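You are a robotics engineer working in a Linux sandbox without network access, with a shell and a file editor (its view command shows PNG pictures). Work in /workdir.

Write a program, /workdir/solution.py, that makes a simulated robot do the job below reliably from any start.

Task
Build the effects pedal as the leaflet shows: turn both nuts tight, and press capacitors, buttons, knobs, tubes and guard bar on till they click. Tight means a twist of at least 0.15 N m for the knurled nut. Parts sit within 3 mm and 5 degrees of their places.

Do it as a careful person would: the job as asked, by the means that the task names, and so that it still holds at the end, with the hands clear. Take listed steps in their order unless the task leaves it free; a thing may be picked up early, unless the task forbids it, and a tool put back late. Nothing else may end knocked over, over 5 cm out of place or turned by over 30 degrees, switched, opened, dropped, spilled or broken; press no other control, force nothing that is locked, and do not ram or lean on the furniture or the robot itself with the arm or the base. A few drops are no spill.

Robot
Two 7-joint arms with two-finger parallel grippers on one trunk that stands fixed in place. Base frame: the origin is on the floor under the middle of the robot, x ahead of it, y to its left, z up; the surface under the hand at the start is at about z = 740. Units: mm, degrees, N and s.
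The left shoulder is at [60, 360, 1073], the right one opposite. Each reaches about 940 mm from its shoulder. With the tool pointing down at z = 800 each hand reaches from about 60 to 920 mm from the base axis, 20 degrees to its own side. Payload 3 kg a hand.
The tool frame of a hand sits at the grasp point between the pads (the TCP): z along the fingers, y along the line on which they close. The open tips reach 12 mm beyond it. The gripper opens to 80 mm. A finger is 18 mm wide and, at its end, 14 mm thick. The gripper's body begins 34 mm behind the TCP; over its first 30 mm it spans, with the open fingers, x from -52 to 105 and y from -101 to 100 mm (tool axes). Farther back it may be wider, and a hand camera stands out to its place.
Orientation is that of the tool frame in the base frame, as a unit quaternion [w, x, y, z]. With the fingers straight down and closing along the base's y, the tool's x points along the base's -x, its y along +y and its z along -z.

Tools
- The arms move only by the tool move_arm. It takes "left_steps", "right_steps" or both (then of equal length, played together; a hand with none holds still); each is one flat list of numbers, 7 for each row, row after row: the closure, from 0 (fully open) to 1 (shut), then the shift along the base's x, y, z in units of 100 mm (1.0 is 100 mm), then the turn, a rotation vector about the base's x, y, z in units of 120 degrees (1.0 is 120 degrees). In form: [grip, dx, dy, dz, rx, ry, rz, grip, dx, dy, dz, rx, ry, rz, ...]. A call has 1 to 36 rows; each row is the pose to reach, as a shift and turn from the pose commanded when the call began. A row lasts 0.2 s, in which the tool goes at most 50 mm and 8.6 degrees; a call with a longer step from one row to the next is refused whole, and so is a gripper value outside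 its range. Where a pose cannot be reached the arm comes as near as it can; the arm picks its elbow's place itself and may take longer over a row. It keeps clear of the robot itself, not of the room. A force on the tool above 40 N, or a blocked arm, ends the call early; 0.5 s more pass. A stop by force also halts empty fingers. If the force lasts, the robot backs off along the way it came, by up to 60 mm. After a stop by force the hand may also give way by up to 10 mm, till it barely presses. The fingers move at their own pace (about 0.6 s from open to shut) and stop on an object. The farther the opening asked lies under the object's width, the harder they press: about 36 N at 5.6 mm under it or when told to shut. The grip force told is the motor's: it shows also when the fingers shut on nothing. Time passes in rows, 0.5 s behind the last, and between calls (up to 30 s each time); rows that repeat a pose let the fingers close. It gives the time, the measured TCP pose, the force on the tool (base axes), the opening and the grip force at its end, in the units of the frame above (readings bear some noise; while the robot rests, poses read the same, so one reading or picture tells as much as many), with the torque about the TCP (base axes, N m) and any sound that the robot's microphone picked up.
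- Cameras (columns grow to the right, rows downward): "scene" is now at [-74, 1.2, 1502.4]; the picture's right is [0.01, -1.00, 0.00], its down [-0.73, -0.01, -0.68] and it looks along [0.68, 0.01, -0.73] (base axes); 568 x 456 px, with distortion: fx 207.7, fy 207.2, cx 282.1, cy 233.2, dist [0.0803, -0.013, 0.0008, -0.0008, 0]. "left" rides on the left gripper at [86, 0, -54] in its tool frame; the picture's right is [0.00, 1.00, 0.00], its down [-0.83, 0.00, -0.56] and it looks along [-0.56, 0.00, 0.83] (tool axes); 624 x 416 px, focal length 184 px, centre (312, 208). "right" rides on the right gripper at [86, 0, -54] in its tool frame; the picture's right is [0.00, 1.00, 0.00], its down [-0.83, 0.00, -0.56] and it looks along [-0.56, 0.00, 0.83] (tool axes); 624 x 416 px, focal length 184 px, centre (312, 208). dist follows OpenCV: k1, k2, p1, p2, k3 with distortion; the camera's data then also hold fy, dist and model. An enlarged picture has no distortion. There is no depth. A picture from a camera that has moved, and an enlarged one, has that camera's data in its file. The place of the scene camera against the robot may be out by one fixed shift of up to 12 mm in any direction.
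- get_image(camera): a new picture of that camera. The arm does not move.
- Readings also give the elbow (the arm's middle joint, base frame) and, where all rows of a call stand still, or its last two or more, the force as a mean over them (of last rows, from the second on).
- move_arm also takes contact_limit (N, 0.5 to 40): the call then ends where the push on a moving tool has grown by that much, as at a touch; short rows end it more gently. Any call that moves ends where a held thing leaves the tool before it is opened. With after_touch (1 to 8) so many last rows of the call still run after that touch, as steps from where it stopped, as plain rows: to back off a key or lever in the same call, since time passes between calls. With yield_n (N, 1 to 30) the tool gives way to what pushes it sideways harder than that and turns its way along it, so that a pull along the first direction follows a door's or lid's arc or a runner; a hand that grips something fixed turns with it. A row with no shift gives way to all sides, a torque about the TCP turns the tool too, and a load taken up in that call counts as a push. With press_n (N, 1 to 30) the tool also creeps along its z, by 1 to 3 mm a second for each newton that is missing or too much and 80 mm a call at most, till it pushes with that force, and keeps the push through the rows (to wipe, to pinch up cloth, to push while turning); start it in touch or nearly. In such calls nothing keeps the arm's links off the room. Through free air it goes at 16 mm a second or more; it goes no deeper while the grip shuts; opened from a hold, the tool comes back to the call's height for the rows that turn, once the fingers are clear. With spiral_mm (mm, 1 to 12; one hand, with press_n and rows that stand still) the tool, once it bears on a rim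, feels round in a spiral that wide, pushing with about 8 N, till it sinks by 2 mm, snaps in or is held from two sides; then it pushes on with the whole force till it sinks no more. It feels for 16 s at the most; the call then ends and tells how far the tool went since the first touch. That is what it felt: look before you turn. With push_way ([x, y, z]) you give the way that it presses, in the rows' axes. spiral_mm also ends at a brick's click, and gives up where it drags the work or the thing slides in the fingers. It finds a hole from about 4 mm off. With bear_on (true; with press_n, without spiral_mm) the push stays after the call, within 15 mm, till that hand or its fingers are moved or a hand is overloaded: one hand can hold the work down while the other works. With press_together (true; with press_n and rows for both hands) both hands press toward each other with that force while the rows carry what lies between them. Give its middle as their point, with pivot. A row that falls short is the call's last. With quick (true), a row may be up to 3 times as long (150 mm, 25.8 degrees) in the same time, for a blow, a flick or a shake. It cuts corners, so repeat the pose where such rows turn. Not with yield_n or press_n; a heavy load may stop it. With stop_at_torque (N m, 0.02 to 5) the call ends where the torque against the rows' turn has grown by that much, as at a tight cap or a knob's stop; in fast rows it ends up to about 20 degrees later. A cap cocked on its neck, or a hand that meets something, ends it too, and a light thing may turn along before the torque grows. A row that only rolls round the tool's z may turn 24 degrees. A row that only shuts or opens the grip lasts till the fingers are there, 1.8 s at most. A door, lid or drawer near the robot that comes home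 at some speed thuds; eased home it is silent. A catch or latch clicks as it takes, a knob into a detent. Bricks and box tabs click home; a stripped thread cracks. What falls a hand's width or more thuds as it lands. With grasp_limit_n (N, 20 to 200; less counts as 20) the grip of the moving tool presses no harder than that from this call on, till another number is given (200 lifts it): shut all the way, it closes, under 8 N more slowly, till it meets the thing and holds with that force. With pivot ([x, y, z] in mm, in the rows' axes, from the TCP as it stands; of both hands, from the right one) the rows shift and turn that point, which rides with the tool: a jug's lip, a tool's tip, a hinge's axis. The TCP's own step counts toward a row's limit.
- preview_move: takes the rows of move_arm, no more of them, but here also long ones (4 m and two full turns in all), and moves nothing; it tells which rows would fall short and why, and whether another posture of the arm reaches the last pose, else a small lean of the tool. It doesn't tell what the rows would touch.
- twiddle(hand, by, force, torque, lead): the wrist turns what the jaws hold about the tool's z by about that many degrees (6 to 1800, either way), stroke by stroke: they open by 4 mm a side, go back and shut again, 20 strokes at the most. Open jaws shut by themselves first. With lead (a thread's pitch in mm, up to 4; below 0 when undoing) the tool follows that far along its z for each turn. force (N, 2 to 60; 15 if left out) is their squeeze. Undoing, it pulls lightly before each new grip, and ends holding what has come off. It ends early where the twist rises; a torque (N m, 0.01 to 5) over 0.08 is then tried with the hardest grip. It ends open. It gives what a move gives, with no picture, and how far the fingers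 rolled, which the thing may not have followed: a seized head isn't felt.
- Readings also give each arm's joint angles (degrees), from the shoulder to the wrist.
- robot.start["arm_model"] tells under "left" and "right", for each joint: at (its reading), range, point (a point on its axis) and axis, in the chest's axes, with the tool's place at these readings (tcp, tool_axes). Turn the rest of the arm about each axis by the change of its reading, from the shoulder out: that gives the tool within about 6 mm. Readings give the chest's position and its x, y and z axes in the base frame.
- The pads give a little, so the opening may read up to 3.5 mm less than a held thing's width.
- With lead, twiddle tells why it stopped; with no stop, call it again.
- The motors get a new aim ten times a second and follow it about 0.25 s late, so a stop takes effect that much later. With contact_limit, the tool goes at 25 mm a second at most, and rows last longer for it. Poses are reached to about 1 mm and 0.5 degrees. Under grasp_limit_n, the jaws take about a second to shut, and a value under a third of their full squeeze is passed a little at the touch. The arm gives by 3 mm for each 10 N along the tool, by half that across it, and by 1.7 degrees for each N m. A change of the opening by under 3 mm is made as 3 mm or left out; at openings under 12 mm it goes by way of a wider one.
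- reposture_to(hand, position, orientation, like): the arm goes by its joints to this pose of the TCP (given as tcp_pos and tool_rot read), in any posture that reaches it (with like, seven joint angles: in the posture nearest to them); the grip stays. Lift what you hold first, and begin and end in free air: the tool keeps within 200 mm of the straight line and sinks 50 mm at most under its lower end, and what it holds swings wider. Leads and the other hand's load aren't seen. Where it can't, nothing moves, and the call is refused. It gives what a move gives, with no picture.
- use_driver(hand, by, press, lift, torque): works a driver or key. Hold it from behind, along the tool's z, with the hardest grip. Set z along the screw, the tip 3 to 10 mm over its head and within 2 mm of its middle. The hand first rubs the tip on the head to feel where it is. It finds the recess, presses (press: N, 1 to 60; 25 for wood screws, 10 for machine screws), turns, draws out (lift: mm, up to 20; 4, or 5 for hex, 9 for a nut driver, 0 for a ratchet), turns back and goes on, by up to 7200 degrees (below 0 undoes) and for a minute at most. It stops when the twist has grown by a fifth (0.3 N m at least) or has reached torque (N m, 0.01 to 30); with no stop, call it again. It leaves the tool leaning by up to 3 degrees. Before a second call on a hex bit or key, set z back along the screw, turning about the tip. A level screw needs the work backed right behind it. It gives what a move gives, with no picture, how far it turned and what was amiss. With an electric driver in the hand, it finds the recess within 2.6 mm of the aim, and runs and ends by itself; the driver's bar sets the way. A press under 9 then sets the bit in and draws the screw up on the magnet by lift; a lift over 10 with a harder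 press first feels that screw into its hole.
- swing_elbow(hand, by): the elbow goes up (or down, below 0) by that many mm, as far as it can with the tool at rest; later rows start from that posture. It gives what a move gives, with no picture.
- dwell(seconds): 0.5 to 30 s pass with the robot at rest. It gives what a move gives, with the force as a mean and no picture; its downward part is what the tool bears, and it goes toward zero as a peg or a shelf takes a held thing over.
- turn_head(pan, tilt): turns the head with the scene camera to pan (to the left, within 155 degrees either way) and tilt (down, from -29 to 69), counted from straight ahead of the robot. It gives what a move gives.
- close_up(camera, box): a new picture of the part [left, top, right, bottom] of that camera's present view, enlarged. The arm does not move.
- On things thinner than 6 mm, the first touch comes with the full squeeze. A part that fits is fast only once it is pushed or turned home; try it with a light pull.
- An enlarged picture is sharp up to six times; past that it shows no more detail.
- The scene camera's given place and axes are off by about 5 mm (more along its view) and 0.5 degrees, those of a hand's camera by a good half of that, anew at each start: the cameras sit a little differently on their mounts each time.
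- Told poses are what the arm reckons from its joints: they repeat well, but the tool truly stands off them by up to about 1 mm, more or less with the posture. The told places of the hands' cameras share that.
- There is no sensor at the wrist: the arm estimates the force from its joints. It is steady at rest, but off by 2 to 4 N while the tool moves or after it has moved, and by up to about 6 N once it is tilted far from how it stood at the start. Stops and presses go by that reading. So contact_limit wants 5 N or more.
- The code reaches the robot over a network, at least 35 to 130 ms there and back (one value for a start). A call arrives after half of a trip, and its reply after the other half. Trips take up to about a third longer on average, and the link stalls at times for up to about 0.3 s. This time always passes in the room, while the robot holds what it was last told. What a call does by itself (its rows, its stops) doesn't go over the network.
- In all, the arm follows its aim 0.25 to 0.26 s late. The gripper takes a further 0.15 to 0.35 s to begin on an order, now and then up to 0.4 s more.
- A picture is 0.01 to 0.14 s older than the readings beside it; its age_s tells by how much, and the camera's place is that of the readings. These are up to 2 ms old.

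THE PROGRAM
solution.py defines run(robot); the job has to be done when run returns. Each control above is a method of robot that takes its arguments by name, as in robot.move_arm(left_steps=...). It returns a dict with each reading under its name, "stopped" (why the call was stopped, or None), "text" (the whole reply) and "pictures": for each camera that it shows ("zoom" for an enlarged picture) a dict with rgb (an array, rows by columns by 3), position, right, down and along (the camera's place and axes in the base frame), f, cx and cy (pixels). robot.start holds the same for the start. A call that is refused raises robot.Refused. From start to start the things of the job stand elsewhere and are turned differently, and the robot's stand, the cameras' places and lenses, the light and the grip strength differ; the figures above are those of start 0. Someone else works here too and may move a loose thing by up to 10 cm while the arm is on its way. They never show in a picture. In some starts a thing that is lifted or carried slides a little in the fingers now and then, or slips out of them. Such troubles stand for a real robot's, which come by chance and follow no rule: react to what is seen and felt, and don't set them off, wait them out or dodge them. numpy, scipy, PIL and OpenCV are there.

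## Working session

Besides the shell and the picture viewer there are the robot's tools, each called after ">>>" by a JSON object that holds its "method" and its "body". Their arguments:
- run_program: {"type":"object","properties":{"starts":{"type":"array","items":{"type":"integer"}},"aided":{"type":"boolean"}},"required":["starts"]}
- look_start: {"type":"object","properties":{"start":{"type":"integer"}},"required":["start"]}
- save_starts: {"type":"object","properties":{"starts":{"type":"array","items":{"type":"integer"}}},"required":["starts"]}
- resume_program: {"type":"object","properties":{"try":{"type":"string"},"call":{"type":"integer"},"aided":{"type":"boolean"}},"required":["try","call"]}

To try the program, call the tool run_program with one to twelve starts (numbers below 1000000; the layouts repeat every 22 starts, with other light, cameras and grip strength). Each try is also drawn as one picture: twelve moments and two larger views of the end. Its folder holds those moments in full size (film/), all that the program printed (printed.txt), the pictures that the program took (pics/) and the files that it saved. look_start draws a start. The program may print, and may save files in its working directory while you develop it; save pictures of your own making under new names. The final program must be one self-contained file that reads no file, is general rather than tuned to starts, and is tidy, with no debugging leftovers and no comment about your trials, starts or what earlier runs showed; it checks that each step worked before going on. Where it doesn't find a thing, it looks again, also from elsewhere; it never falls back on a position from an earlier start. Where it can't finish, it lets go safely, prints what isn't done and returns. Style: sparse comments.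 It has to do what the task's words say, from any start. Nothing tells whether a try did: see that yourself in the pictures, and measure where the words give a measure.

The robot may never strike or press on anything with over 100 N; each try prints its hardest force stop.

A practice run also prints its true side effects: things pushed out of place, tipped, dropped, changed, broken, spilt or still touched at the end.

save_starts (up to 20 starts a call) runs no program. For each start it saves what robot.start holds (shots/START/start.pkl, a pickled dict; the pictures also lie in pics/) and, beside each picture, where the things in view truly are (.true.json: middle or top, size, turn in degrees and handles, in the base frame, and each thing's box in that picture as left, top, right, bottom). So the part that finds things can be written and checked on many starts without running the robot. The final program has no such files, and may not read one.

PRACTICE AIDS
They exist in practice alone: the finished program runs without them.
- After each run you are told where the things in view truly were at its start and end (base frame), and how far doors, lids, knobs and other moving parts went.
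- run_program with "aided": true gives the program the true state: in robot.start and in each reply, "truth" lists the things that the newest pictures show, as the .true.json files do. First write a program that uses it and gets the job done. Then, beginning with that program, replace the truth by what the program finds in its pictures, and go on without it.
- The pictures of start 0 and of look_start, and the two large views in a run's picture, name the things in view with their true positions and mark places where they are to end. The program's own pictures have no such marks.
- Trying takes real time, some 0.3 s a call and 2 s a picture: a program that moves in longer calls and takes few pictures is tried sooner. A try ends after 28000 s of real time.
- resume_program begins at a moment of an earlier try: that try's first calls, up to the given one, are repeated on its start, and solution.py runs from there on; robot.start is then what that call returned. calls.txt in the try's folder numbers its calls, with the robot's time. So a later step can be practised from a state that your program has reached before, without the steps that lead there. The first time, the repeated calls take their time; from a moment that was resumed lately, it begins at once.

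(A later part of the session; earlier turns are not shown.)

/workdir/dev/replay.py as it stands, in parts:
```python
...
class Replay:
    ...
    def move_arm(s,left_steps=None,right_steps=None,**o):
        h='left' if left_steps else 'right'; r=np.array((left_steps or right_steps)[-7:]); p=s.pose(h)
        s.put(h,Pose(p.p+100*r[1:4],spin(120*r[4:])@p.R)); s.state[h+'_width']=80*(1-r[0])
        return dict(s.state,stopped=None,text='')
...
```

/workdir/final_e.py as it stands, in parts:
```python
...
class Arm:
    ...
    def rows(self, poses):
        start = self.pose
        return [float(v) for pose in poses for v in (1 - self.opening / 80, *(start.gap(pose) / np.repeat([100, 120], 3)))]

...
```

```bash
cd /workdir; ls runs/039_start154; wc -l runs/039_start154/calls.txt; tail -n +590 runs/039_start154/calls.txt | awk '{printf "%s %s %s | ", $1,$2,$4}'; ls runs/039_start154/film; ls runs/039_start154/pics | tail -12
```

```text
calls.txt
film
film.png
pics
printed.txt
solution.py
714 runs/039_start154/calls.txt
590 1097.8 move_arm | 591 1098.9 move_arm | 592 1101.0 move_arm | 593 1102.0 move_arm | 594 1103.0 move_arm | 595 1104.0 move_arm | 596 1105.7 move_arm | 597 1107.9 move_arm | 598 1108.0 close_up | 599 1112.0 move_arm | 600 1112.2 close_up | 601 1116.6 move_arm | 602 1121.6 move_arm | 603 1121.7 close_up | 604 1122.8 move_arm | 605 1123.8 move_arm | 606 1124.8 move_arm | 607 1125.9 move_arm | 608 1128.5 move_arm | 609 1130.1 move_arm | 610 1131.5 move_arm | 611 1133.1 move_arm | 612 1136.7 move_arm | 613 1136.8 close_up | 614 1141.9 move_arm | 615 1143.7 move_arm | 616 1143.8 close_up | 617 1144.8 move_arm | 618 1145.8 move_arm | 619 1146.8 move_arm | 620 1149.8 move_arm | 621 1150.9 move_arm | 622 1152.5 move_arm | 623 1154.3 move_arm | 624 1156.1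 move_arm | 625 1160.7 move_arm | 626 1163.8 move_arm | 627 1163.9 close_up | 628 1164.3 close_up | 629 1165.9 move_arm | 630 1166.0 close_up | 631 1166.1 close_up | 632 1167.6 move_arm | 633 1168.6 move_arm | 634 1169.6 move_arm | 635 1171.9 move_arm | 636 1172.9 move_arm | 637 1173.9 move_arm | 638 1175.0 move_arm | 639 1176.0 move_arm | 640 1177.2 move_arm | 641 1178.8 move_arm | 642 1181.0 move_arm | 643 1181.1 close_up | 644 1185.3 move_arm | 645 1185.4 close_up | 646 1190.4 move_arm | 647 1190.5 close_up | 648 1191.6 move_arm | 649 1192.6 move_arm | 650 1193.6 move_arm | 651 1194.6 move_arm | 652 1197.0 move_arm | 653 1198.6 move_arm | 654 1200.0 move_arm | 655 1201.6 move_arm | 656 1208.0 move_arm | 657 1208.2 close_up | 658 1209.7 move_arm | 659 1210.8 move_arm | 660 1211.8 move_arm | 661 1213.7 move_arm | 662 1215.1 move_arm | 663 1216.9 move_arm | 664 1219.0 move_arm | 665 1220.1 move_arm | 666 1221.3 move_arm | 667 1222.3 move_arm | 668 1223.4 move_arm | 669 1224.4 move_arm | 670 1225.6 move_arm | 671 1226.6 move_arm | 672 1227.7 move_arm | 673 1228.7 move_arm | 674 1229.8 move_arm | 675 1230.8 move_arm | 676 1231.9 move_arm | 677 1232.9 move_arm | 678 1234.0 move_arm | 679 1235.0 move_arm | 680 1236.1 move_arm | 681 1237.2 move_arm | 682 1239.0 move_arm | 683 1240.0 move_arm | 684 1241.0 move_arm | 685 1242.2 move_arm | 686 1243.2 move_arm | 687 1244.5 move_arm | 688 1245.5 move_arm | 689 1246.7 move_arm | 690 1247.7 move_arm | 691 1248.8 move_arm | 692 1249.8 move_arm | 693 1251.1 move_arm | 694 1252.1 move_arm | 695 1253.3 move_arm | 696 1255.1 move_arm | 697 1256.3 move_arm | 698 1257.5 move_arm | 699 1258.5 move_arm | 700 1259.7 move_arm | 701 1260.7 move_arm | 702 1261.7 move_arm | 703 1262.8 move_arm | 704 1263.9 move_arm | 705 1265.7 move_arm | 706 1266.8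 move_arm | 707 1267.8 move_arm | 708 1268.9 move_arm | 709 1270.0 move_arm | 710 1271.2 move_arm | 711 1272.2 move_arm | 712 1273.4 move_arm | 713 1274.5 move_arm | 714 1275.9 move_arm | 00_0s.png
01_58s.png
02_101s.png
03_147s.png
04_211s.png
05_299s.png
06_417s.png
07_580s.png
08_803s.png
09_939s.png
10_1101s.png
11_1276s.png
685_zoom.json
685_zoom.png
686_zoom.json
686_zoom.png
698_zoom.json
698_zoom.png
700_zoom.json
700_zoom.png
702_zoom.json
702_zoom.png
712_zoom.json
712_zoom.png
```

View /workdir/runs/039_start154/film.png

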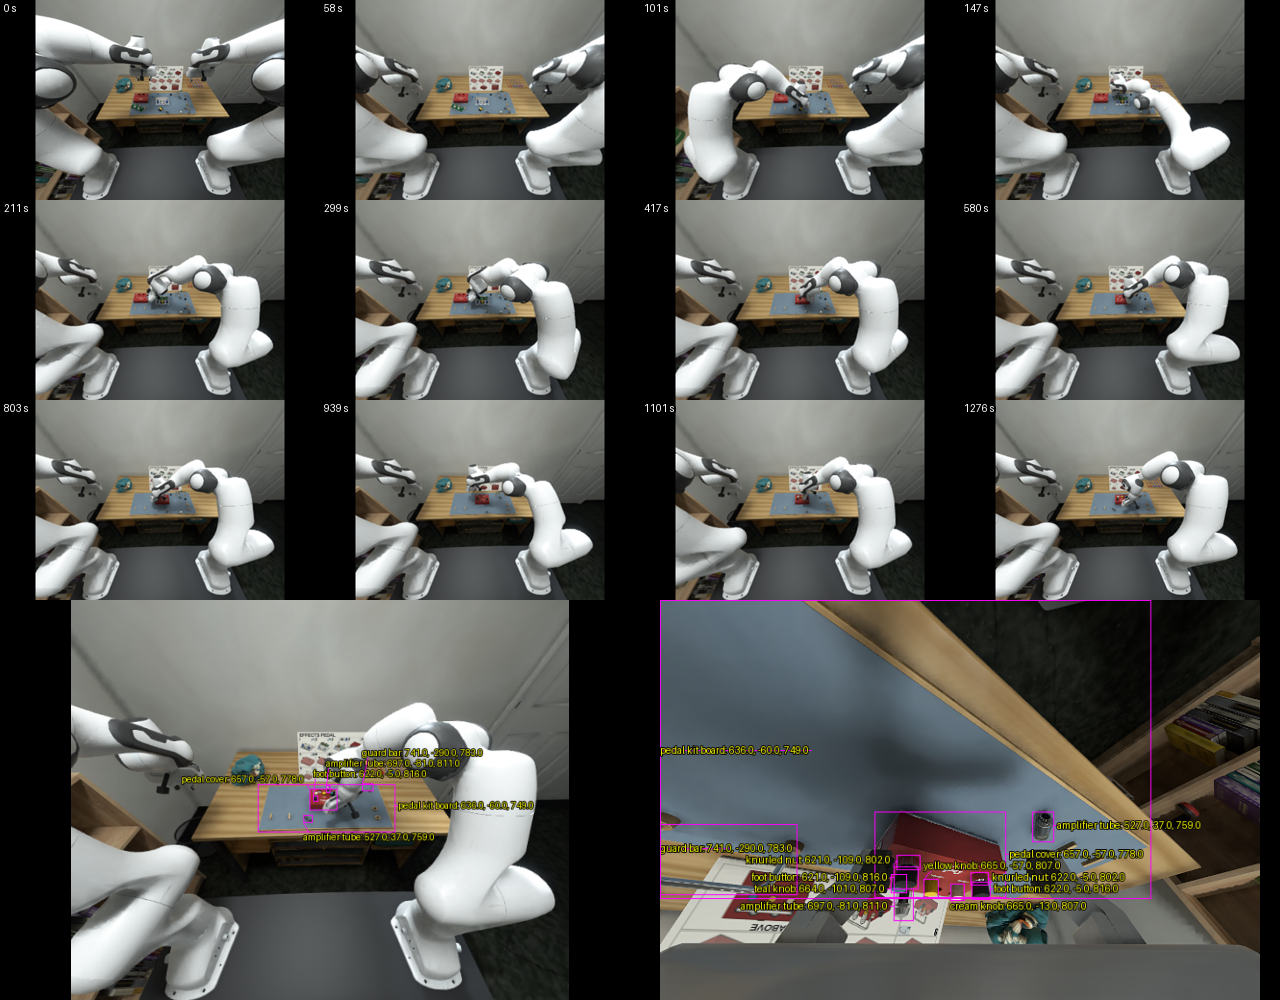

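```bash
cd /workdir; cat > solution.py <<'EOF'
def run(robot):
    print(robot.start['text'])
    def mv(*rows):
        r = robot.move_arm(right_steps=[v for row in rows for v in row])
        print('---', rows[-1]); print('\n'.join(l for l in r['text'].split('\n') if not l.startswith(('left_', 'chest', 'head'))))
        return r
    g = 1 - robot.start['right_width'] / 80
    mv((g, 0, 0, 0.2, 0, 0, 0), (g, 0, 0, 0.4, 0, 0, 0), (g, 0, 0, 0.6, 0, 0, 0))
    mv((g, 0, -0.2, 0, 0, 0, 0), (g, 0, -0.4, 0, 0, 0, 0))
    mv((g, 0.2, 0, 0, 0, 0, 0), (g, 0.4, 0, 0, 0, 0, 0))
EOF
for c in 698 700 702 712; do cat runs/039_start154/pics/${c}_zoom.json; echo; done; ls runs/039_start154/pics | grep -c png; grep -c close_up runs/039_start154/calls.txt
```

```text
{"position": [654.5, -155.1, 937.3], "right": [-0.8641, 0.5033, -0.0012], "down": [0.4137, 0.7117, 0.5677], "along": [0.2866, 0.4901, -0.8232], "f": 336.0, "cx": 239.0, "cy": 299.2, "age_s": 0.037}
{"position": [619.2, -198.6, 864.3], "right": [0.6443, 0.7648, 0.0016], "down": [0.6322, -0.5339, 0.5615], "along": [0.4303, -0.3607, -0.8275], "f": 643.8, "cx": 329.5, "cy": 66.4, "age_s": 0.028}
{"position": [611.8, -308.2, 822.7], "right": [-0.3388, 0.9409, -0.0054], "down": [0.5134, 0.1897, 0.8369], "along": [0.7884, 0.2807, -0.5473], "f": 789.8, "cx": 305.6, "cy": 235.9, "age_s": 0.041}
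{"position": [455.1, -35.8, 820.6], "right": [-0.7055, 0.7087, -0.001], "down": [0.3727, 0.3722, 0.85], "along": [0.6029, 0.5993, -0.5267], "f": 832.7, "cx": 309.7, "cy": -72.3, "age_s": 0.03}
127
124
```

>>> {"method": "resume_program", "body": {"try": "039_start154", "call": 665}}

```text
start 154: the program ran to its end; ended at 1223 s after 3 calls; force stops 0; side effects: none; picture: runs/040_start154/film.png
truly, at the start (base frame, mm): circuit board middle [557.0, 211.0, 777.0], turned 63.0 degrees; transformer middle [524.0, -37.0, 761.0], turned 139.0 degrees; pedal cover middle [690.0, 185.0, 772.0], turned -90.0 degrees; blue capacitor middle [772.0, -10.0, 756.0], turned 145.0 degrees; blue capacitor middle [723.0, 53.0, 756.0], turned 123.0 degrees; knurled nut middle [533.0, -301.0, 754.0], turned 96.0 degrees; knurled nut middle [477.0, -332.0, 754.0], turned -31.0 degrees; foot button middle [755.0, -173.0, 756.0], turned 64.0 degrees; foot button middle [672.0, -335.0, 756.0], turned 96.0 degrees; cream knob middle [481.0, -246.0, 757.0], turned -93.0 degrees; yellow knob middle [792.0, -274.0, 757.0], turned -60.0 degrees; teal knob middle [829.0, -319.0, 749.0], turned -103.0 degrees; amplifier tube middle [483.0, -104.0, 759.0], turned -49.0 degrees; amplifier tube middle [705.0, -274.0, 759.0], turned 110.0 degrees; guard bar middle [740.0, -290.0, 783.0], turned -90.0 degrees; pedal base middle [655.0, -60.0, 783.0], turned -90.0 degrees
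truly, at the end (base frame, mm): circuit board middle [684.0, -57.0, 787.0], turned -90.0 degrees; transformer middle [623.0, -57.0, 772.0], turned 90.0 degrees; pedal cover middle [657.0, -57.0, 778.0], turned -90.0 degrees; blue capacitor middle [698.0, -4.0, 779.0], turned 71.0 degrees; blue capacitor middle [697.0, -110.0, 779.0], turned 131.0 degrees; knurled nut middle [622.0, -5.0, 802.0], turned 109.0 degrees; knurled nut middle [621.0, -109.0, 802.0], turned -10.0 degrees; foot button middle [622.0, -5.0, 816.0], turned 34.0 degrees; foot button middle [621.0, -109.0, 816.0], turned 127.0 degrees; cream knob middle [665.0, -13.0, 807.0], turned -108.0 degrees; yellow knob middle [665.0, -57.0, 807.0], turned 0.0 degrees; teal knob middle [664.0, -101.0, 807.0], turned 143.0 degrees; amplifier tube middle [697.0, -81.0, 811.0], turned -43.0 degrees; amplifier tube middle [527.0, 37.0, 759.0], turned 136.0 degrees; guard bar middle [741.0, -290.0, 783.0], turned -90.0 degrees; pedal base middle [657.0, -57.0, 783.0], turned -90.0 degrees
t: 1220.1
left_tcp_pos: [550.2, 559.8, 970.2]
left_tool_rot: [0.001, 0.0, 1.0, 0.003]
left_contact_force: [1.6, -0.9, -1.6]
left_moment: [0.1, 0.06, -0.01]
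left_width: 56.4
left_grip_force: 0.0
left_joint angles: [-79.9, 8.1, 58.3, 129.2, -9.8, 46.8, -15.0]
left_elbow: [143.8, 434.0, 1380.0]
right_tcp_pos: [528.8, 32.9, 864.1]
right_tool_rot: [0.173, -0.539, 0.823, 0.037]
right_contact_force: [-1.3, 0.9, 1.2]
right_moment: [0.22, -0.18, 0.02]
right_width: 79.4
right_grip_force: 0.0
right_joint angles: [27.7, 41.7, 18.1, 87.8, 161.7, -32.6, -193.4]
right_elbow: [286.1, -212.0, 1256.9]
right hand out of reach, approached as far as the arm can: row 2 (row 2: joint 5, 6 at its end (1 is at the shoulder); short by 3.0 mm and 3.0 degrees)
right joints allow a turn about the tool's z of: [310.0, -20.0]
chest position: [-0.0, 0.0, 1072.8]
chest axes: [[1.0, 0.0, 0.0], [0.0, 1.0, 0.0], [0.0, 0.0, 1.0]]
head pan, tilt: [-1.6, 46.7]
--- (0.007499999999999951, 0, 0, 0.6, 0, 0, 0)
t: 1221.0
right_tcp_pos: [528.2, 31.8, 873.0]
right_tool_rot: [0.175, -0.539, 0.823, 0.038]
right_contact_force: [0.6, 0.6, 0.6]
right_moment: [0.16, 0.09, -0.03]
right_width: 79.4
right_grip_force: 0.0
right_joint angles: [27.2, 40.6, 18.6, 88.4, 161.6, -33.0, -193.2]
right_elbow: [283.9, -215.0, 1262.1]
right hand out of reach, approached as far as the arm can: row 1 (row 1: joint 5, 6 at its end (1 is at the shoulder); short by 11.0 mm and 0.0 degrees)
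right joints allow a turn about the tool's z of: [310.0, -20.0]
--- (0.007499999999999951, 0, -0.4, 0, 0, 0, 0)
t: 1222.0
right_tcp_pos: [528.2, -8.3, 872.7]
right_tool_rot: [0.176, -0.538, 0.823, 0.038]
right_contact_force: [-0.3, 1.9, 1.5]
right_moment: [0.04, 0.07, -0.03]
right_width: 79.4
right_grip_force: 0.1
right_joint angles: [19.4, 37.0, 23.9, 96.2, 157.9, -30.1, -192.8]
right_elbow: [285.1, -245.1, 1280.1]
right joints allow a turn about the tool's z of: [310.0, -30.0]
--- (0.007499999999999951, 0.4, 0, 0, 0, 0, 0)
t: 1223.1
right_tcp_pos: [566.9, -8.8, 871.7]
right_tool_rot: [0.18, -0.538, 0.822, 0.038]
right_contact_force: [-1.3, 1.1, 0.6]
right_moment: [-0.09, -0.2, -0.01]
right_width: 79.4
right_grip_force: 0.2
right_joint angles: [20.0, 42.0, 20.2, 86.7, 163.5, -33.1, -201.3]
right_elbow: [303.0, -241.1, 1256.0]
right joints allow a turn about the tool's z of: [0.0, 0.0]
```

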